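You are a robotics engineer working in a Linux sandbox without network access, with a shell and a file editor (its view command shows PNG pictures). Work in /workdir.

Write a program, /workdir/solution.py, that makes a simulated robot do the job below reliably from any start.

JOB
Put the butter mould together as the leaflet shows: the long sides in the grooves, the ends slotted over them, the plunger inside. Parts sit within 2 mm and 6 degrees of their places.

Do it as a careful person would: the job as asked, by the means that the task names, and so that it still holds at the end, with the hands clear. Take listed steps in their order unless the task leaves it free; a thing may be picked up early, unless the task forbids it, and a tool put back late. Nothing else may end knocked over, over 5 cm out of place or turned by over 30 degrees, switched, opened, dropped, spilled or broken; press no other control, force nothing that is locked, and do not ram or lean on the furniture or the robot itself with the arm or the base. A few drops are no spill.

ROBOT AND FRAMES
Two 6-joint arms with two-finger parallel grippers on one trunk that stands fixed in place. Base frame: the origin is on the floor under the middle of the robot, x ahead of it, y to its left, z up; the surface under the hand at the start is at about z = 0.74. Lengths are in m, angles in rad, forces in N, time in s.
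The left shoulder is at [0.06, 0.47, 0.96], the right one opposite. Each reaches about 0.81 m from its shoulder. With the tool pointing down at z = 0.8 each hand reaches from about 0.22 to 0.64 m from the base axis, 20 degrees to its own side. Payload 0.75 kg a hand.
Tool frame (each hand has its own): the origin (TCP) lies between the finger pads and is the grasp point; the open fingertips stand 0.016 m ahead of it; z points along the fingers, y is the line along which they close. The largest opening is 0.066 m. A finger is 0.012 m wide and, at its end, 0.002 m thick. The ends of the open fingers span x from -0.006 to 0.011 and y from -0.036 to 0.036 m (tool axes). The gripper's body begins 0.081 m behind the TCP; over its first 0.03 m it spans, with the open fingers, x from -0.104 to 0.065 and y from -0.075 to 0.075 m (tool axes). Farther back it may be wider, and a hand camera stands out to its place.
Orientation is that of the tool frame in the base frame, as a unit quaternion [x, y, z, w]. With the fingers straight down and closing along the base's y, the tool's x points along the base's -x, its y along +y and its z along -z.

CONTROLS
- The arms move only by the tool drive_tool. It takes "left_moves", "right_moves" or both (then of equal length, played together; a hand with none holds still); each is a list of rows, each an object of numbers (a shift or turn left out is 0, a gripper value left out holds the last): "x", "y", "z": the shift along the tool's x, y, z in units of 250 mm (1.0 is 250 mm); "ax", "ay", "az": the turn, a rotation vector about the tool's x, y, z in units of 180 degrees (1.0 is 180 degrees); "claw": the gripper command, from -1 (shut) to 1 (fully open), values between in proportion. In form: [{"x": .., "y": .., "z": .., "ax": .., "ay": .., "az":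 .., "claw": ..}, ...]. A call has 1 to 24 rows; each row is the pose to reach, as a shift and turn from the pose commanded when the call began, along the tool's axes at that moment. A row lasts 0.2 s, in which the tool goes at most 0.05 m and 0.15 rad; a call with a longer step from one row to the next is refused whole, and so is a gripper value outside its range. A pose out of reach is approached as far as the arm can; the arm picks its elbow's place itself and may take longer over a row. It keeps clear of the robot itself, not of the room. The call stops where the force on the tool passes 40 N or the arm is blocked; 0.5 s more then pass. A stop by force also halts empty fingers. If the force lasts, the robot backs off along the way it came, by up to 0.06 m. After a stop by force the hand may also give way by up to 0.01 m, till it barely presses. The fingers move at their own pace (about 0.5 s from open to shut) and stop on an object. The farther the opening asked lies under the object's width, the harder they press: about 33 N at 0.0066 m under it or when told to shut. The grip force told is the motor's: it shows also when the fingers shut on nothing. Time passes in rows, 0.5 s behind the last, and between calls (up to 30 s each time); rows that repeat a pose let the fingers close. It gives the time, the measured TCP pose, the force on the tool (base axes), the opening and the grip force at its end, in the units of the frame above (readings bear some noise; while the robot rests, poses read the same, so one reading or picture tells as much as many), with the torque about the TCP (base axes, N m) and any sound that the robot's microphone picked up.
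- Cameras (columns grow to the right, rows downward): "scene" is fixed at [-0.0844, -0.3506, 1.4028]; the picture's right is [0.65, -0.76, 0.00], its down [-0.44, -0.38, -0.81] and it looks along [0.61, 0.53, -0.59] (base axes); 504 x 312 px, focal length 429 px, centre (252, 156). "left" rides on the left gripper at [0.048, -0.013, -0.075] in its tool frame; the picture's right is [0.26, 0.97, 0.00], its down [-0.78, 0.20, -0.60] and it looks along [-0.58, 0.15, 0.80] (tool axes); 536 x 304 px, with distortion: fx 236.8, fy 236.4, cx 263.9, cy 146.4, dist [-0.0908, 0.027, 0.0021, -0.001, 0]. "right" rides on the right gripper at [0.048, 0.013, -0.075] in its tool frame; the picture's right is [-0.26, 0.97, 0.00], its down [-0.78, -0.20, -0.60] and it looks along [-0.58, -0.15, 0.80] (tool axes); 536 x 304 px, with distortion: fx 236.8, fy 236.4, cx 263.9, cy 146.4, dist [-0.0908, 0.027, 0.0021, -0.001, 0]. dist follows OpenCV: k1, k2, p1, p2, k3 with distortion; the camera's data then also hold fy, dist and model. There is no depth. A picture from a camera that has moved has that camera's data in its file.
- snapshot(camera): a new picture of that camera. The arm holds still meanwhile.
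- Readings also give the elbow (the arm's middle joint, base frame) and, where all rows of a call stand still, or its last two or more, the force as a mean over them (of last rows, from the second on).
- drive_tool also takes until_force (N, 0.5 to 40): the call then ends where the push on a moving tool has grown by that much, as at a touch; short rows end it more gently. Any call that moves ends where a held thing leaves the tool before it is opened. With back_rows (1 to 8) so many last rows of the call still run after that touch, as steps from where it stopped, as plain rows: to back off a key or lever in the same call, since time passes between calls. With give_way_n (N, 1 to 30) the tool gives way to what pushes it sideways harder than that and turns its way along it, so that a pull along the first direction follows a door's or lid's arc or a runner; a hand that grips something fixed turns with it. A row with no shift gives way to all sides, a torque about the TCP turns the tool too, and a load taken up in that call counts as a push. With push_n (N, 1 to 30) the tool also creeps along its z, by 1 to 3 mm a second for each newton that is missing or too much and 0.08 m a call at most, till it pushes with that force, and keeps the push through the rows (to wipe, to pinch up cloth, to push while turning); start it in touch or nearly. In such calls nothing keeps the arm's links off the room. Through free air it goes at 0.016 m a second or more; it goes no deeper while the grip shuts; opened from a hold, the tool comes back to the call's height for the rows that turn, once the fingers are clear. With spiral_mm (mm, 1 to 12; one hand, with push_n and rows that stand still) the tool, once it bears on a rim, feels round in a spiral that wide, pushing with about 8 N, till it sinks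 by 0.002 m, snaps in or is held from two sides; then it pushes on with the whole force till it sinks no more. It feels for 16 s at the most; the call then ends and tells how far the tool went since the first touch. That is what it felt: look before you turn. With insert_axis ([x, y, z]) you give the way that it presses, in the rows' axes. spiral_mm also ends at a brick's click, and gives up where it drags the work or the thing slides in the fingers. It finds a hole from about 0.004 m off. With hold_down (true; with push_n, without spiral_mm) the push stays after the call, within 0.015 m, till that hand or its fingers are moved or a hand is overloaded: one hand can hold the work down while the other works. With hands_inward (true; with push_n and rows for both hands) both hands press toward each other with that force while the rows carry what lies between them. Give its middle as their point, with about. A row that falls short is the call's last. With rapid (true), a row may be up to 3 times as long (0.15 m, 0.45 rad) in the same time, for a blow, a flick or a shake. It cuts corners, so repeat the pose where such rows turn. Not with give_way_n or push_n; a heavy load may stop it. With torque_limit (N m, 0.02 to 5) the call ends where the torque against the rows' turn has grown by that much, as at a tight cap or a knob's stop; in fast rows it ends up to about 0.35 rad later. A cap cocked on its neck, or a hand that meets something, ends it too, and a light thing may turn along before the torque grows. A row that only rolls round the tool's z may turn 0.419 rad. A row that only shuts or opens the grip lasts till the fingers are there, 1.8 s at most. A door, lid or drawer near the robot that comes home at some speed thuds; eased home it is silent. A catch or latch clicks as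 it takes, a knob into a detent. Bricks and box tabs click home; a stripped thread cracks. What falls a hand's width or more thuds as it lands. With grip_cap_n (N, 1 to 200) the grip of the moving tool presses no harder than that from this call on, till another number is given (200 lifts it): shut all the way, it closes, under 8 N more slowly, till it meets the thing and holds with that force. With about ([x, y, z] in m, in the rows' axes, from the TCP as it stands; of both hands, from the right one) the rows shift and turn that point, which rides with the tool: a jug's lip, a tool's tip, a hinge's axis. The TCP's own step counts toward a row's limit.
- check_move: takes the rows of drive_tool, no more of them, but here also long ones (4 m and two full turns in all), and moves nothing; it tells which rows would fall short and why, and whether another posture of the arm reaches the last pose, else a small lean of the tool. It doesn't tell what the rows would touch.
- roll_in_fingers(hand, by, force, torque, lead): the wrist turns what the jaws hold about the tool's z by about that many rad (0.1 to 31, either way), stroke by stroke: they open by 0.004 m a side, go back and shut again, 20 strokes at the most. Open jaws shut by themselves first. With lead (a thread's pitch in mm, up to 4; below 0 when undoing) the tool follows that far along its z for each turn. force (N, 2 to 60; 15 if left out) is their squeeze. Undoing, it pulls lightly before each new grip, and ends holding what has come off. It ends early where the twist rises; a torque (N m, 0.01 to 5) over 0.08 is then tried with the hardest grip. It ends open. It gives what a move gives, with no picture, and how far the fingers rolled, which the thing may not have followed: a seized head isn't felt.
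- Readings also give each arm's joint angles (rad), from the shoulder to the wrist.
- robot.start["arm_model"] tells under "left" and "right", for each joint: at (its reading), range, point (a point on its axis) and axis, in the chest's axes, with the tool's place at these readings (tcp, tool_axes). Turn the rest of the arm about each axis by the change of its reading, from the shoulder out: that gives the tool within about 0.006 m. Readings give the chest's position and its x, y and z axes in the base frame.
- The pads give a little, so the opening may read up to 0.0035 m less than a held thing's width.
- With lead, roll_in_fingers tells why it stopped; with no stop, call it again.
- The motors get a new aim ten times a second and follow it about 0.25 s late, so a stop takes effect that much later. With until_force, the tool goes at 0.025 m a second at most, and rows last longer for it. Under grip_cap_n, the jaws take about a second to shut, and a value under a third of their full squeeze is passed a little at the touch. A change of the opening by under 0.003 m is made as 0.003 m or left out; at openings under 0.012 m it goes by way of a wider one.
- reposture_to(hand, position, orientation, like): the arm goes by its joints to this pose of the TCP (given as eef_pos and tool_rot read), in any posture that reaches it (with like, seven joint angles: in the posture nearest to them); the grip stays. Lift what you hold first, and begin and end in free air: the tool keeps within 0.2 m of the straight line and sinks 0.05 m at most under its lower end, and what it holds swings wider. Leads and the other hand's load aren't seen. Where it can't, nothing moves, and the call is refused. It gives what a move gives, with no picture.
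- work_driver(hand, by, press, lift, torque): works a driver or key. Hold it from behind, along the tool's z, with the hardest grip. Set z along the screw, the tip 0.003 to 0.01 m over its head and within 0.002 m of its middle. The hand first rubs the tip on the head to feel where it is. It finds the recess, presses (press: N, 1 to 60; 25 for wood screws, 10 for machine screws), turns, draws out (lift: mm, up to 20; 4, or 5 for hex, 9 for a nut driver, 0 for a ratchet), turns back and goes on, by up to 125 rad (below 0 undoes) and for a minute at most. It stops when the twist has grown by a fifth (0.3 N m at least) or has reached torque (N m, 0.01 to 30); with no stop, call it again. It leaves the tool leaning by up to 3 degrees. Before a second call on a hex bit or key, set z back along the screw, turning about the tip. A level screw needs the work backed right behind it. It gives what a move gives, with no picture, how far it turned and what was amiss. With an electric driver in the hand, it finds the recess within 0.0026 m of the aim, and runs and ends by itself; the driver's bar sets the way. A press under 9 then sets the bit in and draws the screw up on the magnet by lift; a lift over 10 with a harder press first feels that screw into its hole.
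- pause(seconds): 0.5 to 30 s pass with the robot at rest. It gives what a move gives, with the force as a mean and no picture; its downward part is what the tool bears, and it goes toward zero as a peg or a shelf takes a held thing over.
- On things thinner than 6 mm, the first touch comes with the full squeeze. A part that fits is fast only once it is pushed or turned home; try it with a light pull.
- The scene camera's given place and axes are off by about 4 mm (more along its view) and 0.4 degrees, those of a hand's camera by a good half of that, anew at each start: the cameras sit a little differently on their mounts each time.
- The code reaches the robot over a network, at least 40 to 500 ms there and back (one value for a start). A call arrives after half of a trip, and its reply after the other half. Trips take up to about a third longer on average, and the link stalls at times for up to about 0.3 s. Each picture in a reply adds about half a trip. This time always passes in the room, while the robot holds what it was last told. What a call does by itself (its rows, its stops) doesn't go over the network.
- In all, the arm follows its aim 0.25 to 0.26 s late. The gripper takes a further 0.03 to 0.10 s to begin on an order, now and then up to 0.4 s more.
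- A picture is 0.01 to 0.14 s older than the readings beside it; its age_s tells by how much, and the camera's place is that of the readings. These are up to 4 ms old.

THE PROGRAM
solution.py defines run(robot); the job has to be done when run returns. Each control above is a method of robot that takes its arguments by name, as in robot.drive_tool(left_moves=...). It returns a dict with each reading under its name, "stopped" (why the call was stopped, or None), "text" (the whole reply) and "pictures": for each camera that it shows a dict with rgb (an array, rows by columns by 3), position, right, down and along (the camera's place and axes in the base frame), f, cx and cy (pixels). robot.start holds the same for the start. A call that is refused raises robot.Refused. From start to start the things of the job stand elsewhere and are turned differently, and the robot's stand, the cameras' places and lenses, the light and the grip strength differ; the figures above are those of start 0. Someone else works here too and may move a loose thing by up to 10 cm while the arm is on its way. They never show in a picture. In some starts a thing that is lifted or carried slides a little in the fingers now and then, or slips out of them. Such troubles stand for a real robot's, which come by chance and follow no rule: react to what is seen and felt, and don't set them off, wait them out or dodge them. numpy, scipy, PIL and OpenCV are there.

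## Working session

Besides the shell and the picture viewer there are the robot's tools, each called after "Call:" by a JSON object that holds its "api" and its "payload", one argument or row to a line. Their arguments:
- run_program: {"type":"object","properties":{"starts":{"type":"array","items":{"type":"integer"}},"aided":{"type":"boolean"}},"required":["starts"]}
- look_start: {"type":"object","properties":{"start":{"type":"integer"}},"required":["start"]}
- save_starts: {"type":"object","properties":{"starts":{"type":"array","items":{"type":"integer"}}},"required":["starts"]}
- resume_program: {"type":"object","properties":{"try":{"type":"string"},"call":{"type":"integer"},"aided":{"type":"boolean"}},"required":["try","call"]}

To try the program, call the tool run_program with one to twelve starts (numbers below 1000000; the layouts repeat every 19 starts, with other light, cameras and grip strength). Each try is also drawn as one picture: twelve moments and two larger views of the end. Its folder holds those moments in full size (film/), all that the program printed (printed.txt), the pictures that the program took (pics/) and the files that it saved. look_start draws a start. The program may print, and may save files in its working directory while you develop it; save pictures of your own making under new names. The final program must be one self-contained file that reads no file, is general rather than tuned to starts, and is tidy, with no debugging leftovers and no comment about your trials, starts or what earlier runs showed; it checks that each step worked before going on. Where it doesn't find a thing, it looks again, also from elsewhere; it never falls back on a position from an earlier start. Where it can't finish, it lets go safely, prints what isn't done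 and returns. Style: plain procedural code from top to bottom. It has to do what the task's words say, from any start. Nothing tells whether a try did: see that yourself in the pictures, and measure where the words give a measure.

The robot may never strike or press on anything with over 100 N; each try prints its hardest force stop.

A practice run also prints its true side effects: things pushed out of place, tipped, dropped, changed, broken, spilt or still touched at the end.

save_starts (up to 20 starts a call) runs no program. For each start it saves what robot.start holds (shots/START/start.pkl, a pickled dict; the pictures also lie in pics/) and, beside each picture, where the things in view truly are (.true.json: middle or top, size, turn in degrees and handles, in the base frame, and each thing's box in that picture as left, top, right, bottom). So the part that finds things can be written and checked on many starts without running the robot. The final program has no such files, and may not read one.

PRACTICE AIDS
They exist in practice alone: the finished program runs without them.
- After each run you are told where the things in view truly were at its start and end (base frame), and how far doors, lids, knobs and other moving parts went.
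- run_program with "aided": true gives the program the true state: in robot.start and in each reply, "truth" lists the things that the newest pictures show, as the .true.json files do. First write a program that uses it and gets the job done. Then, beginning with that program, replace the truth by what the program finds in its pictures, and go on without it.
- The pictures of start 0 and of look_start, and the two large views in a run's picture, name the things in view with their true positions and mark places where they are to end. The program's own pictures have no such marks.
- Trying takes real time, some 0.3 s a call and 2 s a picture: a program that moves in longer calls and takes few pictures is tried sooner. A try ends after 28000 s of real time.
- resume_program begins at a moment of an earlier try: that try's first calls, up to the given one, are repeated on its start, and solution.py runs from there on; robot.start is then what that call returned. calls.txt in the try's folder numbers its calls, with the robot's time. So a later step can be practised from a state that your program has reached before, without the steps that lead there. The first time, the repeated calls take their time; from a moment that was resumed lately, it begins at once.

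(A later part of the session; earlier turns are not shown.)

```bash
cd /workdir && wc -l src/*.py && cat dev/build.sh
```

```text
  217 src/p1.py
  342 src/p2.py
  594 src/p3.py
  387 src/p4.py
  462 src/p5.py
 2002 total
#!/bin/sh
# build.sh [final | testfile [file after the hooks]]
cd /workdir
if [ "$1" = final ]; then cat src/p1.py src/p2.py src/p3.py src/p4.py src/p5.py | grep -v '^ *say(' > solution.py
else cat src/p1.py src/p2.py src/p3.py src/p4.py src/p5.py $1 dev/dbg.py $2 > solution.py; fi
python -c "compile(open('solution.py').read(),'s','exec')" && wc -l solution.py
```

```bash
cd /workdir && cat src/p5.py
```

```text
# ---------------------------------------------------------------- putting the mould together

PLACES = {"long": [shift(0, side * GROOVE_Y, BASE_TOP - GROOVE_DEPTH) for side in (1, -1)],
          "end": [shift(side * NOTCH_X, 0, BASE_TOP) @ ACROSS for side in (1, -1)],
          "plunger": [shift(z=BASE_TOP)]}
# How far above its place a part meets what it goes into, and below which height it is caught in there.
MOUTHS = {"long": GROOVE_DEPTH, "end": 53 * MM, "plunger": 53 * MM}
CAUGHT = {"long": 5 * MM, "end": 48 * MM, "plunger": 45 * MM}
# Between which heights an end's notches and the long sides' notches run into each other.
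ENGAGING = (22 * MM, 29.5 * MM)
# How far a part may be out of line before it is lowered: along it, across it, and turned.
ALLOWED = {"long": np.array([0.6 * MM, 0.35 * MM, 0.25 * DEG]), "end": np.array([0.6 * MM, 0.5 * MM, 0.4 * DEG]),
           "plunger": np.array([0.4 * MM, 0.6 * MM, 0.4 * DEG])}
# Between which heights a part is measured again on its way down: an end just before its notches engage.
LOOK_AGAIN = {"long": (0, 0), "end": (29 * MM, 37 * MM), "plunger": (6 * MM, 13 * MM)}
APPROACH = [((60 * MM, 70 * MM, travel), (50 * MM, 20 * MM, settle)),
            ((130 * MM, 50 * MM, travel), (40 * MM, 22 * MM, settle))]
# The aim for one attempt after the other: along the part, outward from the shoulder, and across it. A long side
# that rests on its groove's far end tips and so shows it; one that doesn't tip is aimed farther out.
AROUND = MM * np.array([(0, 0), (0, 1), (0, -1), (1, 0), (-1, 0), (0, 2), (0, -2), (0, 0)])
AIMS = {"long": MM * np.array([(0.9, 0), (1.4, 0.4), (1.4, -0.4), (2.3, 0), (0.3, 0.5), (0.3, -0.5), (2.3, 0.6),
                               (2.3, -0.6)]),
        "end": 1.5 * AROUND, "plunger": 0.5 * AROUND}
# From which sides the mould is inspected, at first and on a second look; the first two views that show it count.
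SWINGS = ((-85, 85, -45, 45), (-45, 45, -20, 20))
# How much farther ahead than they are an inspection sees the parts.
INSPECTION_BIAS = 0.35 * MM


def base_in_reach(arm, pose, spare=0.0):
    """Whether the arm reaches all the places straight down, with the base at this pose."""
    away = pose[:3, 3] - SHOULDER[arm["hand"]]
    pose = shift(*spare * away[:2] / norm(away[:2])) @ pose
    return all(reaches(arm, facing(arm, pose @ place) @ GRIPS[kind] @ POINT_DOWN, MOUTHS[kind] + 45 * MM)
               for kind in PLACES for place in PLACES[kind])


def bring_base(cell):
    """Draws the base nearer, till the left hand can work all over it."""
    left = cell["arms"]["left"]
    free_hands(cell)
    drag(cell, left, "base", lambda pose: base_in_reach(left, pose, 20 * MM), 0.25, 0)
    look_at(cell, left, "base")


def misplacement(place, pose):
    """The shift and turn of a part from its place; both ways round are alike."""
    pose = inv(place) @ pose
    return to_vector(pose if pose[0, 0] > 0 else pose @ HALF_TURN)


def standing_out(kind, off):
    """How far above its place the higher end of a part stands."""
    return off[2] + abs(off[4]) * {"long": LONG_LENGTH, "end": END_LENGTH, "plunger": 0}[kind] / 2


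def fitted(cell, kind):
    return [name for name in things_on(cell, "base") if cell["things"][name]["kind"] == kind]


def place_of(cell, name):
    thing = cell["things"][name]
    return min(PLACES[thing["kind"]], key=lambda place: norm(place[:2, 3] - thing["pose"][:2, 3]))


def held_off_place(cell, name, place):
    return misplacement(pose_of(cell, "base") @ place, pose_of(cell, name))


def measure_work(cell, name, over_mould=True):
    """Measures the base and the part in the left hand in one picture. With the mould behind it, the plunger
    shows too poorly for that."""
    arm, base = cell["arms"]["left"], pose_of(cell, "base")
    view = view_with(cell, arm, name)
    found = sight(cell, arm, view, "base")
    if name != "plunger" or not over_mould:
        check_hold(cell, arm, view, name, fresh=name == "plunger")
    if not found or apart(pose_of(cell, "base"), base)[0] > 15 * MM:
        raise RuntimeError("the base has moved")


def mouth_of(cell, name, place):
    """The place, moved to suit the parts already on the base, and turned the way the left hand gets at it."""
    def middle(kind):
        return np.mean([cell["things"][part]["pose"][:2, 3] for part in fitted(cell, kind)], axis=0)

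    arm, kind = cell["arms"]["left"], cell["things"][name]["kind"]
    if kind != "long":
        place = shift(middle("long" if kind == "end" else "end")[0], middle("long")[1]) @ place
    tool = pose_of(cell, "base") @ place @ grip_on(cell, arm, name)
    return place if toward_shoulder(arm, tool) >= 0 else place @ HALF_TURN


def tool_over(cell, name, mouth, height):
    """Where the left tool has to be for its part to stand so high over the mouth."""
    rise = shift(z=MOUTHS[cell["things"][name]["kind"]] + height)
    return pose_of(cell, "base") @ mouth @ rise @ grip_on(cell, cell["arms"]["left"], name)


def line_up(cell, name, mouth):
    """Brings the held part to rest just over its mouth, again and again till it is well in line."""
    kind = cell["things"][name]["kind"]

    def in_line(slack):
        off = held_off_place(cell, name, mouth)
        return (abs(off[[0, 1, 5]]) < slack * ALLOWED[kind]).all() and norm(off[3:5]) < slack * DEG

    for count in range(12):
        settle(cell["arms"]["left"], tool_over(cell, name, mouth, 2.5 * MM))
        if count == 0 or in_line(1.4 + 0.17 * count):
            measure_work(cell, name)
            say("HOVER", count, held_off_place(cell, name, mouth) / np.repeat([MM, DEG], 3))
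            if in_line(1 + 0.12 * count):
                return


def pace(kind, height):
    """For a part at this height: how far it is lowered in one step, and how far it may trail or drift aside before
    it counts as held up. Bearing down on the engaging notches would push the long sides over."""
    if kind == "end" and ENGAGING[0] < height < ENGAGING[1]:
        return 2 * MM, 3 * MM, 2.5 * MM
    return 4 * MM, 7 * MM if height < CAUGHT[kind] else 3.5 * MM, 5 * MM


def lower_in(cell, name, mouth):
    """Lowers the held part in short steps, steering it, till it is held up."""
    arm, kind = cell["arms"]["left"], cell["things"][name]["kind"]
    off, steered = held_off_place(cell, name, mouth), np.zeros(2)
    aim = off[2]
    while aim > -3 * MM:
        sink, most_lag, most_drift = pace(kind, off[2])
        if off[2] - aim > most_lag or norm(off[:2]) > most_drift:
            break
        if LOOK_AGAIN[kind][0] < off[2] < LOOK_AGAIN[kind][1]:
            measure_work(cell, name)
            off, lag = held_off_place(cell, name, mouth), off[2] - aim
            aim, sink = off[2] - lag, 1.3 * MM if abs(off[:2]).max() > 1.2 * MM else sink
            say("LOOK", off / np.repeat([MM, DEG], 3))
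        steer = np.clip(steered - 0.5 * off[:2] * (abs(off[:2]) > 0.6 * MM), -2 * MM, 2 * MM) - steered
        step = (pose_of(cell, "base") @ mouth)[:3, :3] @ np.r_[steer, -sink]
        move(arm, shift(*step) @ true_tool(arm, "goal"), step=2.5 * MM)
        off, aim, steered = held_off_place(cell, name, mouth), aim - sink, steered + steer
        say("DOWN %.1f" % (aim / MM), off / np.repeat([MM, DEG], 3), steered / MM)
    loosen(cell, arm, "base", 2 * MM, 0.5 * DEG)
    relax(arm)
    measure_work(cell, name)
    say("END", held_off_place(cell, name, mouth) / np.repeat([MM, DEG], 3))


def may_let_go(kind, off):
    """Whether the part is in. An end that is well in line slides home by itself once its notches engage."""
    if kind == "end" and ENGAGING[0] < off[2] < ENGAGING[1]:
        return abs(off[:2]).max() < 1.8 * MM
    return standing_out(kind, off) < {"long": 3, "end": 25, "plunger": 4}[kind] * MM and norm(off[:2]) < 4 * MM


def fit_in(cell, name, place):
    """Puts the part that the left hand holds into its place. If it is held up, the next attempt is aimed a little
    aside; for a long side that has tipped into its groove, toward the end that went in."""
    arm, kind, mouth = cell["arms"]["left"], cell["things"][name]["kind"], mouth_of(cell, name, place)
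    aims = [shift(*aim) for aim in AIMS[kind] * -np.sign(grip_on(cell, arm, name)[0, 0])]
    park(cell["arms"]["right"])
    for attempt in range(len(aims)):
        if attempt == 0 or name == "plunger":
            for back, height, go in APPROACH[name == "plunger"]:
                tool = tool_over(cell, name, mouth, height)
                go(arm, shift(*back * tool[:2, 0]) @ tool)
                measure_work(cell, name, back < 0.1)
        if not sits_well(cell, name) or not reaches(arm, tool_over(cell, name, mouth, 25 * MM)):
            put_down(cell, arm, name)
            raise RuntimeError(f"the {name} can't be put in with this grip")
        line_up(cell, name, mouth @ aims[0])
        lower_in(cell, name, mouth @ aims[0])
        off, pitch = held_off_place(cell, name, place), held_off_place(cell, name, mouth)[4]
        say("SEAT", name, "%.1f" % (standing_out(kind, off) / MM))
        if may_let_go(kind, off):
            put_on(cell, name, "base", pose_of(cell, "base") @ place @ shift(*off[:2]))
            if off[2] > 4 * MM:
                say("NOTE let slide", off / np.repeat([MM, DEG], 3))
                set_fingers(arm, THICK + 4 * MM)
            let_go(arm, WIDTHS[kind][0] + 20 * MM)
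            return
        eased = tool_over(cell, name, mouth, off[2] - MOUTHS[kind] + 4 * MM)
        move(arm, eased, tool_over(cell, name, mouth, 20 * MM), step=4 * MM)
        measure_work(cell, name)
        if kind == "long" and abs(pitch) > 1.2 * DEG:
            mouth = mouth @ shift(np.sign(pitch) * MM)
        else:
            aims.pop(0)
    raise RuntimeError(f"the {name} didn't go in")


def view_mould(cell, swings, distance):
    """Two views of the mould, each with the base's pose in it, fitted by the base's own edges alone."""
    arm, sights = cell["arms"]["left"], []
    spread = spread_of(MM, MM, 0.1 * MM, 0.05 * DEG, 0.05 * DEG, DEG)
    for swing in swings:
        view = view_from_above(cell, arm, pose_of(cell, "base")[:3, 3] + [0, 0, 0.04], distance, swing * DEG)
        if sight(cell, arm, view, "base"):
            base = inv(true_camera(arm)) @ pose_of(cell, "base")
            parts = parts_seen(cell, base)
            sights.append((view, fit_edges(view, base_shape([]), base, spread, parts, (4, 4, 3, 2.5))["pose"]))
        if len(sights) == 2:
            return sights
    return lose(cell, "base")


def parts_seen(cell, base, without=None):
    """The parts on the base as (shape, pose in the camera's frame)."""
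    parts = [cell["things"][name] for name in things_on(cell, "base") if name != without]
    return [(SHAPES[part["kind"]], base @ part["pose"]) for part in parts]


def fit_fitted(cell, sights, name, pose):
    """Fits a part near this pose on the base to the views in turn, the plunger by its knob. Gives how well it
    agrees with them, and its pose."""
    kind, scores = cell["things"][name]["kind"], []
    spread = spread_of(1.5 * MM, 1.5 * MM, 3 * MM, np.array([1, 2, 1]) * (0.1 if kind == "plunger" else 1) * DEG)
    for view, base in sights * 2:
        shape = knob_outline(view, base @ pose) if kind == "plunger" else SHAPES[kind]
        others = [(base_shape([]), base)] + parts_seen(cell, base, name)
        fit = fit_edges(view, shape, base @ pose, spread, others, (5, 4, 3, 2.5))
        pose, spread = inv(base) @ fit["pose"], fit["spread"] + spread_of([0.5 * MM] * 3, [0.05 * DEG] * 3)
        scores.append(fit["even"])
    return np.mean(scores[len(sights):]), pose


def gauge(cell, sights, name):
    """Notes how the part sits in its place or, if it is lost, in an empty one. Tells whether it was seen there.
    A board that stands out, and that pressing won't bring home, counts as fallen."""
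    thing = cell["things"][name]
    kind, middle = thing["kind"], shift(*middle_of(SHAPES[thing["kind"]]))
    places = [place_of(cell, name)] if thing["on"] else [place for its, place in empty_places(cell) if its == kind]
    for rise, place in product(np.arange(0, MOUTHS[kind], 6 * MM), places):
        score, pose = fit_fitted(cell, sights, name, place @ shift(z=rise))
        off = misplacement(place @ middle, pose @ middle)
        say("VIEW", name, "rise %.0f" % (rise / MM), "%.2f" % score, off / np.repeat([MM, DEG], 3))
        if score > 0.7 and norm(off[:2]) < 6 * MM:
            high = standing_out(kind, off) > 2.4 * MM
            say("INSPECT", name, off / np.repeat([MM, DEG], 3), "top %.1f" % (standing_out(kind, off) / MM), truth_on_base(cell, name, place))
            if high and (kind == "long" or (kind == "end" and (thing["pinches"] > 1 or off[2] > ENGAGING[0]))):
                say("NOTE high board", name)
                put_on(cell, name, None, pose_of(cell, "base") @ pose, astray=True)
            else:
                pose = shift(z=max(2 * MM - off[2], 0)) @ pose if high else place @ shift(*off[:2])
                put_on(cell, name, "base", pose_of(cell, "base") @ pose)
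            return True
    return False


def inspect(cell):
    """Measures the parts on the base. Looks again at one that doesn't show, before it counts as lost."""
    names = things_on(cell, "base")
    for swings in SWINGS:
        if names:
            sights = view_mould(cell, swings, 0.21)
            names = [name for name in names if not gauge(cell, sights, name)]
    for name in names:
        say("NOTE unseen", name)
        forget(cell, name)


def off_place(cell, name):
    pose = inv(pose_of(cell, "base")) @ shift(x=-INSPECTION_BIAS) @ pose_of(cell, name)
    return misplacement(place_of(cell, name), pose)[:3]


def needs_pinch(cell, name):
    """Whether an end stands out, or an end or the plunger is too far aside. The grooves centre the long sides."""
    thing, off = cell["things"][name], off_place(cell, name)
    aside = norm(off[:2]) > ((0.95 if name == "plunger" else 1.3) + 0.1 * thing["pinches"]) * MM
    return {"long": False, "end": off[2] > MM or (aside and abs(off[1]) > 0.6 * MM), "plunger": aside}[thing["kind"]]


def true_up(cell, name):
    """Pinches an end or the plunger's knob right at its place, which draws it there, and presses it down."""
    arm, thing, off = cell["arms"]["left"], cell["things"][name], off_place(cell, name)
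    place, opening = place_of(cell, name), WIDTHS[thing["kind"]][0] + 14 * MM
    if name == "plunger":
        spot, top = place @ turn("z", np.arctan2(off[0], -off[1])), GRIPS[name]
    else:
        spot, top = place, shift(z=END_HEIGHT + off[2] + 4 * MM)
    grip = plan_grip(arm, pose_of(cell, "base") @ spot, top)
    if grip is None:
        raise RuntimeError(f"the {name} is out of reach")
    say("NOTE true up", name, off / MM)
    thing["pinches"] += 1
    close_in(cell, arm, "base", spot @ grip, opening, 0.3 * MM)
    set_fingers(arm, 0)
    if off[2] > MM:
        move(arm, shift(z=-off[2] - 4 * MM) @ true_tool(arm, "goal"), step=1.5 * MM)
    thing["pose"] = place
    let_go(arm, opening)


def empty_places(cell):
    """The places still to be filled, in the leaflet's order."""
    return [(kind, place) for kind in PLACES for place in PLACES[kind]
            if not any(place_of(cell, name) is place for name in fitted(cell, kind))]


def next_part(cell, kind):
    """Of the loose parts of this kind, the one to take first: one in a hand, one that is off its block and can be
    gripped, the nearer one on the block, and last a fallen one that is hemmed in."""
    def rank(name):
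        holder = cell["things"][name]["on"]
        if holder in cell["arms"]:
            return -1
        locate(cell, holder or name)
        if holder == kind + " rack":
            return min(norm(pose_of(cell, name)[:3, 3] - point) for point in SHOULDER.values())
        return 0 if best_hand(cell, name)[1] is not None else 2

    return min((name for name, thing in cell["things"].items() if thing["kind"] == kind and thing["on"] != "base"),
               key=rank)


def find_lost(cell):
    """Looks for the lost parts: in the mould's empty places, twice since one may hide another, then elsewhere.
    The hand stays high, as one may stand on top of the mould."""
    free_hands(cell)
    sights = view_mould(cell, SWINGS[0], 0.27)
    for name in lost_parts(cell) * min(len(lost_parts(cell)), 2):
        if name in lost_parts(cell):
            gauge(cell, sights, name)
    for name in lost_parts(cell):
        locate(cell, name)


def in_the_way(cell):
    """What has to come off the base before the work can go on: fallen parts, parts that belong after a missing
    one, and a plunger that hasn't gone down."""
    order, gaps = list(PLACES), empty_places(cell)
    too_soon = [name for kind in order[order.index(gaps[0][0]) + 1:] for name in fitted(cell, kind)] if gaps else []
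    stuck = [name for name in fitted(cell, "plunger") if off_place(cell, name)[2] > MM]
    return fallen_on_base(cell) + too_soon + stuck


def first_to_go(cell, names):
    """The topmost of these parts or, if that has fallen between the walls where no hand gets at it, a wall."""
    name = max(names, key=lambda name: heights(shape_of(cell, name), pose_of(cell, name)).max())
    middle = carry(inv(pose_of(cell, "base")) @ pose_of(cell, name), middle_of(shape_of(cell, name)))
    sunk = abs(middle[1]) < GROOVE_Y and middle[2] < LONG_HEIGHT and len(fitted(cell, "long")) == 2
    if sunk and cell["things"][name]["astray"] and best_hand(cell, name)[1] is None:
        walls = fitted(cell, "end") or fitted(cell, "long")
        return next((wall for wall in walls if best_hand(cell, wall)[1] is not None), name)
    return name


def next_step(cell):
    """Mends what the inspection has found amiss, or else puts the next part in. Tells whether there was need."""
    gaps, parts, clutter = empty_places(cell), things_on(cell, "base"), in_the_way(cell)
    askew = [name for kind in PLACES for name in fitted(cell, kind) if needs_pinch(cell, name)]
    if clutter:
        say("NOTE take off", clutter)
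        fetch(cell, first_to_go(cell, clutter))
        free_hands(cell)
    elif not gaps and not askew:
        return False
    elif not base_in_reach(cell["arms"]["left"], pose_of(cell, "base"), 0 if parts else 4 * MM):
        bring_base(cell)
    elif askew and not things_on(cell, "left"):
        true_up(cell, askew[0])
    else:
        kind, place = gaps[0]
        name = next_part(cell, kind)
        fetch(cell, name)
        fit_in(cell, name, place)
    return True


def assemble(cell):
    """Takes one step after the other, each followed by an inspection, till all the parts sit well."""
    if not all(sits_well(cell, name) for name in things_on(cell, "left")):
        free_hands(cell)
    locate(cell, "base")
    look_at(cell, cell["arms"]["left"], "base")
    for _ in range(30):
        if lost_parts(cell):
            find_lost(cell)
        if not things_on(cell, "left") and not fallen_on_base(cell):
            inspect(cell)
        if not lost_parts(cell) and not next_step(cell):
            return
    raise RuntimeError("the parts don't sit well yet")


def recover(cell):
    """Notes what the hands have lost, frees the empty ones, and lifts both clear."""
    reply = cell["robot"].pause(seconds=1)
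    for arm in cell["arms"].values():
        take_readings(arm, reply)
        for name in things_on(cell, arm["hand"]):
            if not holds(arm):
                forget(cell, name)
    for arm in sorted(cell["arms"].values(), key=lambda arm: len(things_on(cell, arm["hand"]))):
        if things_on(cell, arm["hand"]):
            relax(arm)
        elif true_tool(arm)[2, 3] < TRAVEL_Z + 30 * MM:
            let_go(arm, min(arm["opening"] + 8 * MM, WIDEST))
        move(arm, raised(true_tool(arm), TRAVEL_Z))
        renew_aim(arm)


def start_afresh(cell):
    """Empties the hands and drops what is believed about fallen parts."""
    free_hands(cell)
    for name in things_on(cell, None):
        if cell["things"][name]["astray"]:
            forget(cell, name)


def persist(cell, step, attempts):
    """Does the step; after any trouble, recovers and tries again, afresh if the trouble is the same as before.
    Tells whether it got through."""
    troubles = []
    for _ in range(attempts):
        try:
            if troubles:
                recover(cell)
            if len(troubles) > 1 and troubles[-1] == troubles[-2]:
                start_afresh(cell)
            step(cell)
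            return True
        except Exception as trouble:
            print("Trouble:", trouble)
            say("TROUBLE", trouble)
            troubles.append(str(trouble))
    return False


def first_look(cell):
    """Finds the things from afar, and makes sure of each from close by."""
    names = ["end rack", "long rack", "plunger", "base"]
    survey(cell, names)
    for name in names:
        pose = cell["things"][name]["pose"]
        if pose is not None and look_for(cell, nearest_arm(cell, pose[:3, 3]), name) is None:
            forget(cell, name)
    for name in reversed(names):
        locate(cell, name)


def withdraw(cell):
    free_hands(cell)
    for arm in cell["arms"].values():
        park(arm)


def run(robot):
    cell = {"robot": robot, "things": make_things(), "arms": {hand: make_arm(robot, hand) for hand in SHOULDER}}
    persist(cell, first_look, 2)
    done = persist(cell, assemble, 16)
    persist(cell, withdraw, 3)
    if done:
        print("The mould is together.")
    elif empty_places(cell):
        print("Not done. Still to be put in:", ", ".join(kind for kind, _ in empty_places(cell)))
    else:
        print("Not done: the parts are in, but may be more than 2 mm from their places.")
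```

```bash
cd /workdir && cat src/p4.py
```

```text
# ---------------------------------------------------------------- choosing a grip

GRIPS = {"long": shift(20 * MM, 0, LONG_HEIGHT - 18 * MM), "end": shift(z=END_HEIGHT - 18 * MM),
         "plunger": shift(z=71 * MM)}
# What the fingers span when they take a part from its top, and from its side.
WIDTHS = {"long": (THICK, LONG_HEIGHT), "end": (THICK, END_HEIGHT), "plunger": (KNOB, STEM)}
# Where the base or a draining block is held to draw it: middle, width and gripping height of the strip between a
# groove and the outer side, or of the long side that stands in that groove.
HANDLES = {"base": (53.1 * MM, 28.8 * MM, 33 * MM), "block": (41.8 * MM, 16.5 * MM, 29 * MM),
           "long": (GROOVE_Y, THICK, 57 * MM)}


def list_grips(kind):
    """The ways to take a part, the best first, as (cost, the tool's pose in the part's frame). The tool leans
    where the arm's reach calls for it. Grips from the side are for a part that has fallen."""
    if kind == "plunger":
        spins = [turn("z", angle * DEG) for angle in range(0, 360, 15)]
        tops = [(0.16 * (abs(spin[0, 0]) > 0.01), spin @ GRIPS[kind]) for spin in spins]
        sides = [spin @ shift(0, -3 * MM, 36 * MM) @ turn("x", -np.pi / 2) @ ACROSS for spin in spins]
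    else:
        spins, (usual, _, height) = (np.eye(4), HALF_TURN), GRIPS[kind][:3, 3]
        tops = [(0.7 * (x != usual) + abs(x - usual), spin @ shift(x, 0, height))
                for spin, x in product(spins, MM * np.array([0, 20, -20, 38, -38]))]
        sides = [spin @ shift(x, 2 * MM, WIDTHS[kind][1] / 2) @ turn("x", -np.pi / 2)
                 for spin, x in product(spins, MM * np.array([17, -17, 43, -43]))]
    grips = []
    for lean in np.arange(0, 37, 3) * DEG:
        tool = POINT_DOWN @ turn("y", -lean)
        grips += [(cost + lean, top @ tool) for cost, top in tops]
        grips += [(2 + lean + 10 * norm(tips[:2, 3]), tips @ spin @ tool @ shift(z=-FINGERTIP))
                  for tips, spin in product(sides, (np.eye(4), HALF_TURN))]
    return sorted(grips, key=lambda item: item[0])


ALL_GRIPS = {kind: list_grips(kind) for kind in GRIPS}


def from_side(grip):
    return grip[2, 2] > -0.68


def width_at(kind, grip):
    return WIDTHS[kind][int(from_side(grip))]


def opening_for(kind, grip):
    return min(width_at(kind, grip) + 23 * MM, WIDEST)


def toward_shoulder(arm, tool):
    """The cosine of the angle, seen from above, between the tool's x axis and the way to the shoulder."""
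    way = (SHOULDER[arm["hand"]] - tool[:3, 3])[:2]
    return tool[:2, 0] @ way / norm(way)


def plan_part_grip(arm, kind, pose, bodies=()):
    """The best (cost, grip) with which the arm gets at the part without touching the bodies; or (inf, None)."""
    for cost, grip in ALL_GRIPS[kind]:
        tool = pose @ grip
        steep, turned = -tool[2, 2], toward_shoulder(arm, tool)
        if (steep > np.cos(50 * DEG) and turned >= 0 and reaches(arm, tool, 30 * MM) and strain(arm, tool) < 1
                and not collides(hand_points(tool, opening_for(kind, grip)), bodies)):
            return cost, grip
    return np.inf, None


def plan_grip(arm, pose, grip, most=36 * DEG):
    """The tool's pose at a grip on an upright thing, leaning as little as the arm's reach allows; or None."""
    for lean in np.arange(0, most + DEG, 3 * DEG):
        tool = inv(pose) @ facing(arm, pose) @ grip @ POINT_DOWN @ turn("y", -lean)
        if reaches(arm, pose @ tool, 30 * MM):
            return tool
    return None


def best_hand(cell, name):
    """The arm that gets at the part best, and its grip, which is None if there is no way. A part that comes up
    on its side has to change hands, and is wanted in the left."""
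    kind, pose, bodies = cell["things"][name]["kind"], pose_of(cell, name), bodies_around(cell, name)
    left, right = (plan_part_grip(arm, kind, pose, bodies) for arm in cell["arms"].values())
    if right[1] is None:
        return cell["arms"]["left"] if left[1] is not None else nearest_arm(cell, pose[:3, 3]), left[1]
    if right[0] + (-0.2 if from_side(right[1]) else 0.28) < left[0]:
        return cell["arms"]["right"], right[1]
    return cell["arms"]["left"], left[1]


def grip_on(cell, arm, name):
    """The tool's pose in the frame of the part that it holds."""
    return inv(true_mount(arm) @ cell["things"][name]["pose"])


# ---------------------------------------------------------------- handling the things

def close_in(cell, arm, name, grip, opening, sideways=1.5 * MM):
    """Brings the open hand to the grip on a thing, measuring the thing again on the way. A fallen part is known
    less well at first, and the fingers may hide it in the end."""
    planned, astray = pose_of(cell, name), cell["things"][name]["astray"]
    travel(arm, planned @ grip @ shift(z=-65 * MM), opening)
    for attempt in range(12):
        seen = sight(cell, arm, take_view(cell, arm), name) or (astray and attempt > 0)
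        if not seen or apart(pose_of(cell, name), planned)[0] > (20 if astray else 12) * MM:
            raise RuntimeError(f"the {name} has moved")
        target = pose_of(cell, name) @ grip
        off = to_vector(inv(target) @ true_tool(arm)) / (1 + 0.1 * attempt)
        if norm(off[:3]) < 2 * MM and abs(off[1]) < sideways and norm(off[3:]) < 1.2 * DEG:
            return
        settle(arm, target, -60 * MM * target[:3, 2], 0.5)
    raise RuntimeError(f"the hand didn't get to its place at the {name}")


def shut_on(arm, name, width):
    opening = arm["opening"]
    set_fingers(arm, 0)
    if abs(arm["opening"] - width) > 4.5 * MM:
        set_fingers(arm, min(opening, WIDEST))
        raise RuntimeError(f"the fingers missed the {name}")


def let_go(arm, opening):
    relax(arm)
    set_fingers(arm, opening)
    move(arm, true_tool(arm, "goal") @ shift(z=-55 * MM), step=10 * MM)


def holds(arm):
    return arm["opening"] > 5 * MM


def view_with(cell, arm, name):
    """A view from the hand that should be holding the part."""
    if not holds(arm):
        raise RuntimeError(f"the {name} isn't in the fingers")
    return take_view(cell, arm)


def check_hold(cell, arm, view, name, fresh=False):
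    """Measures the part in the fingers if the grip is fresh or the part has slid. Tells whether it was seen."""
    spread = spread_of([0.3 * MM] * 3, 0.3 * DEG, 0.2 * DEG, 0.3 * DEG)
    if fresh:
        spread += spread_of([MM] * 3, 0, DEG, 0) + spread_of(0, 0, 0, 0.7 * DEG, 0, 4 * DEG) * (name == "plunger")
    for others in ([(0, 0)], [(-8, 0), (8, 0), (0, -6), (0, 6)]):
        slides = [shift(x * MM, 0, z * MM) @ turn("y", pitch * DEG) for x, pitch in others for z in range(-4, 21, 4)]
        fit = measure_part(cell, arm, view, name, spread, slides, grip_on(cell, arm, name))
        if fit["even"] > 0.6:
            if fresh or fit["slid"]:
                cell["things"][name]["pose"] = fit["pose"]
            return True
    return False


def grasp(cell, arm, name, grip, pose):
    """Shuts the fingers on the part at that pose. They centre it, and square up a board."""
    off = to_vector(inv(true_tool(arm)) @ pose @ grip)
    off[[1] if name == "plunger" else [1, 3, 5]] = 0
    shut_on(arm, name, width_at(cell["things"][name]["kind"], grip))
    put_on(cell, name, arm["hand"], true_tool(arm) @ from_vector(off) @ inv(grip))
    cell["things"][name].update(tries=0, pinches=0)


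def lift(cell, arm, name):
    """Lifts the part that has just been grasped, and measures how it sits in the fingers."""
    move(arm, shift(z=40 * MM) @ true_tool(arm, "goal"), step=8 * MM)
    seen, grip = check_hold(cell, arm, view_with(cell, arm, name), name, fresh=True), grip_on(cell, arm, name)
    if seen and name != "plunger" and not from_side(grip):
        centre_fingers(arm, carry(cell["things"][name]["pose"], grip[:3, 3] * [1, 0, 1]))


def pick_up(cell, arm, name, grip):
    """Takes the part with the tool at this pose in its frame. At a part on its side the fingertips feel their
    way down to what it lies on."""
    thing = cell["things"][name]
    target = (thing["pose"] if thing["on"] else np.eye(4)) @ grip
    if from_side(grip):
        close_in(cell, arm, thing["on"] or name, target @ shift(z=-7 * MM), opening_for(thing["kind"], grip), 0.8 * MM)
        move(arm, true_tool(arm, "goal") @ shift(z=17 * MM), step=2 * MM)
        relax(arm)
    else:
        close_in(cell, arm, thing["on"] or name, target, opening_for(thing["kind"], grip))
    grasp(cell, arm, name, grip, pose_of(cell, name))
    lift(cell, arm, name)


def drag(cell, arm, name, fits, farthest, widest_turn):
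    """Takes hold of the base or a draining block and draws it, as little as will do, to where fits(pose)."""
    pose, kind = pose_of(cell, name), cell["things"][name]["kind"]
    side = np.sign(pose[:2, 1] @ (SHOULDER[arm["hand"]] - pose[:3, 3])[:2])
    if kind == "base" and any(side * cell["things"][part]["pose"][1, 3] > 0.02 for part in things_on(cell, name)):
        kind = "long"
    middle, width, height = HANDLES[kind]
    handle = shift(y=middle * side)
    grips = (plan_grip(arm, pose @ handle, shift(along, 0, height), most)
             for along, most in ((0, 0), (20 * MM, 0), (30 * MM, 36 * DEG)))
    grip = next((handle @ grip for grip in grips if grip is not None), None)
    x, y, _ = SHOULDER[arm["hand"]] - pose[:3, 3]
    room = min(clearance(cell, name, pose) - 2 * MM, 25 * MM)
    moves = product(np.arange(0, farthest + MM, 10 * MM), np.arange(-60, 61, 20) * DEG,
                    np.arange(-widest_turn, widest_turn + DEG, 5 * DEG))
    for far, way, twist in sorted(moves, key=lambda move: move[0] + 0.002 * abs(move[1]) + 0.1 * abs(move[2])):
        step = far * np.array([np.cos(np.arctan2(y, x) + way), np.sin(np.arctan2(y, x) + way)])
        path = [shift(*step * share) @ pose @ turn("z", twist * share) for share in (0.25, 0.5, 0.75, 1)]
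        if grip is not None and fits(path[-1]) and min(clearance(cell, name, spot) for spot in path) > room:
            break
    else:
        raise RuntimeError(f"the {name} can't be brought within reach")
    opening = width + (23 * MM if kind == "long" else 7 * MM)
    close_in(cell, arm, name, grip, opening)
    move(arm, true_tool(arm, "goal") @ shift(z=3 * MM), step=MM)
    shut_on(arm, name, width)
    held = inv(true_tool(arm)) @ pose_of(cell, name)
    move(arm, path[-1] @ inv(pose) @ true_tool(arm, "goal"), step=8 * MM)
    pose = true_tool(arm) @ held
    cell["things"][name]["pose"] = on_table(*pose[:2, 3], yaw_of(pose))
    loosen(cell, arm, name, 5 * MM, 2 * DEG)
    let_go(arm, opening)


def pull_clear(cell, arm, name):
    """Sets the shut fingertips on a fallen part that can't be gripped, and draws it toward open table."""
    shape, pose = shape_of(cell, name), pose_of(cell, name)
    middle = carry(pose, middle_of(shape))
    top = 1 - cast(np.array([[0, 0, 1.0]]), [(shape, inv(shift(*middle[:2], 1) @ POINT_DOWN) @ pose)])[0][0]
    crowd = np.vstack([carry(body, other["points"]) for other, body in bodies_around(cell, name)])

    def unease(step):
        far = norm(middle + step - SHOULDER[arm["hand"]])
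        return (np.exp(-norm((crowd - middle - step)[:, :2], axis=1) / 0.04).mean() + 10 * max(far - 0.5, 0) ** 2
                + 10 * max(0.33 - middle[0] - step[0], 0) ** 2)

    step = min((turn("z", way * DEG)[:3, 0] * 60 * MM for way in range(0, 360, 20)), key=unease)
    x, y, _ = SHOULDER[arm["hand"]] - middle
    spot = shift(*middle[:2], max(top, middle[2])) @ turn("z", np.arctan2(y, x))
    grip = plan_grip(arm, spot, np.eye(4), 45 * DEG)
    if grip is None:
        raise RuntimeError(f"the {name} is out of reach")
    tool = spot @ grip @ shift(z=-FINGERTIP)
    travel(arm, shift(z=25 * MM) @ tool, 0)
    move(arm, shift(z=-7 * MM) @ tool, shift(z=-10 * MM) @ shift(*step) @ tool, step=5 * MM)
    move(arm, shift(z=50 * MM) @ true_tool(arm, "goal"))
    forget(cell, name)


def free_spot(cell, arm, name, rest):
    """The roomiest spot where the arm can set its part down, resting like this, for the left hand to take."""
    grip, again = grip_on(cell, arm, name), GRIPS[cell["things"][name]["kind"]] @ POINT_DOWN
    spots = []
    for x, y, swing in product(np.arange(0.30, 0.47, 0.02), np.arange(-0.1, 0.7, 0.025), (0, 0.6, -0.6)):
        heading = np.arctan2(SHOULDER[arm["hand"]][1] - y, SHOULDER[arm["hand"]][0] - x)
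        spot = on_table(x, y, heading + swing - yaw_of(rest @ grip))
        if reaches(arm, spot @ rest @ grip, 0.06) and reaches(cell["arms"]["left"], spot @ again, 0.1):
            effort = 0.01 * abs(swing) + 0.02 * norm((spot - true_tool(arm))[:2, 3]) + 0.3 * max(0.36 - x, 0)
            spots.append((min(clearance(cell, name, spot @ rest), 0.07) - effort, spot @ rest))
    if not spots:
        raise RuntimeError(f"there is no spot to put the {name} on")
    return max(spots, key=lambda item: item[0])[1]


def put_down(cell, arm, name):
    """Stands the held part on the table, or lays it there if it is held from its side, and lets go of it."""
    kind, grip = cell["things"][name]["kind"], grip_on(cell, arm, name)
    rest = resting(SHAPES[kind], POINT_DOWN @ inv(grip)) if from_side(grip) else np.eye(4)
    spot = free_spot(cell, arm, name, rest)
    park(other_arm(cell, arm))
    travel(arm, shift(z=40 * MM) @ spot @ grip)
    check_hold(cell, arm, view_with(cell, arm, name), name)
    settle(arm, shift(z=5 * MM) @ spot @ grip_on(cell, arm, name))
    move(arm, shift(z=-10 * MM) @ true_tool(arm, "goal"), step=2 * MM)
    pose = pose_of(cell, name)
    put_on(cell, name, None, pose if from_side(grip) else on_table(*pose[:2, 3], yaw_of(pose)), from_side(grip))
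    let_go(arm, min(width_at(kind, grip) + 30 * MM, WIDEST))


def free_hands(cell):
    for arm in cell["arms"].values():
        for name in things_on(cell, arm["hand"]):
            put_down(cell, arm, name)


def plan_meeting(giver, taker, kind, held):
    """The part's pose and the taker's grip for a change of hands, with the two tools in a V between the arms."""
    busy = cKDTree(hand_points(held, width_at(kind, held)))
    plans = []
    for cost, grip in ALL_GRIPS[kind]:
        gap = busy.query(hand_points(grip, opening_for(kind, grip)))[0].min() if grip[2, 2] < -0.999 else 0
        for x, y, swing, tilt in product((0.34, 0.4), (-0.05, 0, 0.05), (-0.6, -0.3, 0, 0.3, 0.6), (-0.2, 0, 0.2)):
            if gap > 3 * MM:
                frame = turn("z", swing - np.sign(SHOULDER[giver["hand"]][1]) * np.pi / 2) @ turn("y", tilt)
                ways = np.array([held[:3, 2] - grip[:3, 2], -held[:3, 2] - grip[:3, 2]])
                pose = from_vector(np.r_[0, 0, 0, Rotation.align_vectors(frame[:3, [0, 2]].T, ways)[0].as_rotvec()])
                pose = shift(x, y, 0.9) @ pose @ shift(*-grip[:3, 3])
                worst = max(strain(giver, pose @ held), strain(taker, pose @ grip),
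                            strain(taker, pose @ grip @ shift(z=-0.14)))
                plans.append((max(worst, 0.8) + 0.1 * (worst + cost) - 20 * min(gap, 12 * MM), worst, pose, grip))
    plans = [plan for plan in plans if plan[1] < 1]
    return min(plans, key=lambda plan: plan[0])[2:] if plans else None


def hand_over(cell, giver, name):
    """Passes a part that is held from its side to the other hand, which takes it by its top."""
    taker, thing = other_arm(cell, giver), cell["things"][name]
    plan = plan_meeting(giver, taker, thing["kind"], grip_on(cell, giver, name))
    if plan is None:
        return put_down(cell, giver, name)
    pose, grip = plan
    opening, held = opening_for(thing["kind"], grip), thing["pose"]
    look_at(cell, taker, "base")
    park(taker)
    travel(giver, pose @ grip_on(cell, giver, name))
    put_on(cell, name, None, pose_of(cell, name), astray=True)
    try:
        travel(taker, thing["pose"] @ grip @ shift(z=-0.14), opening)
        if not sight(cell, taker, take_view(cell, taker), name):
            raise RuntimeError(f"the {name} wasn't seen in the other hand")
        close_in(cell, taker, name, grip, opening)
    finally:
        pose = thing["pose"]
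        thing.update(on=giver["hand"], pose=held, astray=False)
    grasp(cell, taker, name, grip, pose)
    let_go(giver, WIDEST)
    move(giver, true_tool(giver, "goal") @ shift(z=-60 * MM))
    park(giver)
    lift(cell, taker, name)


def find_on_block(cell, arm, view, name):
    """Notes how far a board has slid along its slot. One that leans in there counts as fallen."""
    thing = cell["things"][name]
    slides = [shift(x * MM) @ turn("x", roll * DEG) for x in range(-18, 19, 6) for roll in (0, -8, 8, -13, 13)]
    fit = measure_part(cell, arm, view, name, spread_of(MM, MM, 0.5 * MM, DEG, 0.3 * DEG, 0.5 * DEG), slides)
    pose = true_camera(arm) @ fit["pose"]
    if fit["even"] > 0.75 and pose[2, 2] < np.cos(5 * DEG):
        put_on(cell, name, None, pose, astray=True)
    elif fit["slid"]:
        thing["pose"] = thing["pose"] @ shift((inv(pose_of(cell, name)) @ pose)[0, 3])


def take(cell, name):
    """Picks the part up with the hand that gets at it best; if none does, draws it or its block to a better spot."""
    thing = cell["things"][name]
    thing["tries"] += 1
    if thing["tries"] % 4 == 0:
        forget(cell, name)
    kind, holder = thing["kind"], thing["on"] or name
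    free_hands(cell)
    locate(cell, holder)
    arm = best_hand(cell, name)[0]
    view = look_at(cell, arm, holder)
    if thing["on"] == kind + " rack":
        find_on_block(cell, arm, view, name)
    if thing["astray"]:
        sight_neighbours(cell, arm, view, name, thing["pose"][:3, 3])
    grip = plan_part_grip(arm, kind, pose_of(cell, name), bodies_around(cell, name))[1]
    say("GRIP", name, arm["hand"], None if grip is None else fmt(grip), "at", fmt(pose_of(cell, name)))
    if grip is not None:
        pick_up(cell, arm, name, grip)
    elif thing["on"] == kind + " rack":
        drag(cell, arm, holder, lambda spot: plan_part_grip(arm, kind, spot @ thing["pose"])[0] < 31 * DEG,
             40 * MM, 20 * DEG)
    elif best_hand(cell, name)[1] is None:
        pull_clear(cell, arm, name)


def sits_well(cell, name):
    """Whether the left hand holds the part at the usual spot, deep enough, and nearly straight down."""
    thing = cell["things"][name]
    if thing["on"] != "left":
        return False
    grip, usual = grip_on(cell, cell["arms"]["left"], name), GRIPS[thing["kind"]]
    return (grip[2, 2] < -np.cos(25 * DEG) and grip[2, 3] < usual[2, 3] + 15 * MM
            and abs(grip[0, 3] * np.sign(grip[0, 0]) - usual[0, 3]) < 12 * MM)


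def fetch(cell, name):
    """Gets the part into the left hand, by way of the other hand and the table if the first grip won't do."""
    for _ in range(10):
        arm = cell["arms"].get(cell["things"][name]["on"])
        if sits_well(cell, name):
            return
        if arm is None:
            take(cell, name)
        elif from_side(grip_on(cell, arm, name)):
            hand_over(cell, arm, name)
        else:
            put_down(cell, arm, name)
    raise RuntimeError(f"the {name} didn't come into the left hand")
```

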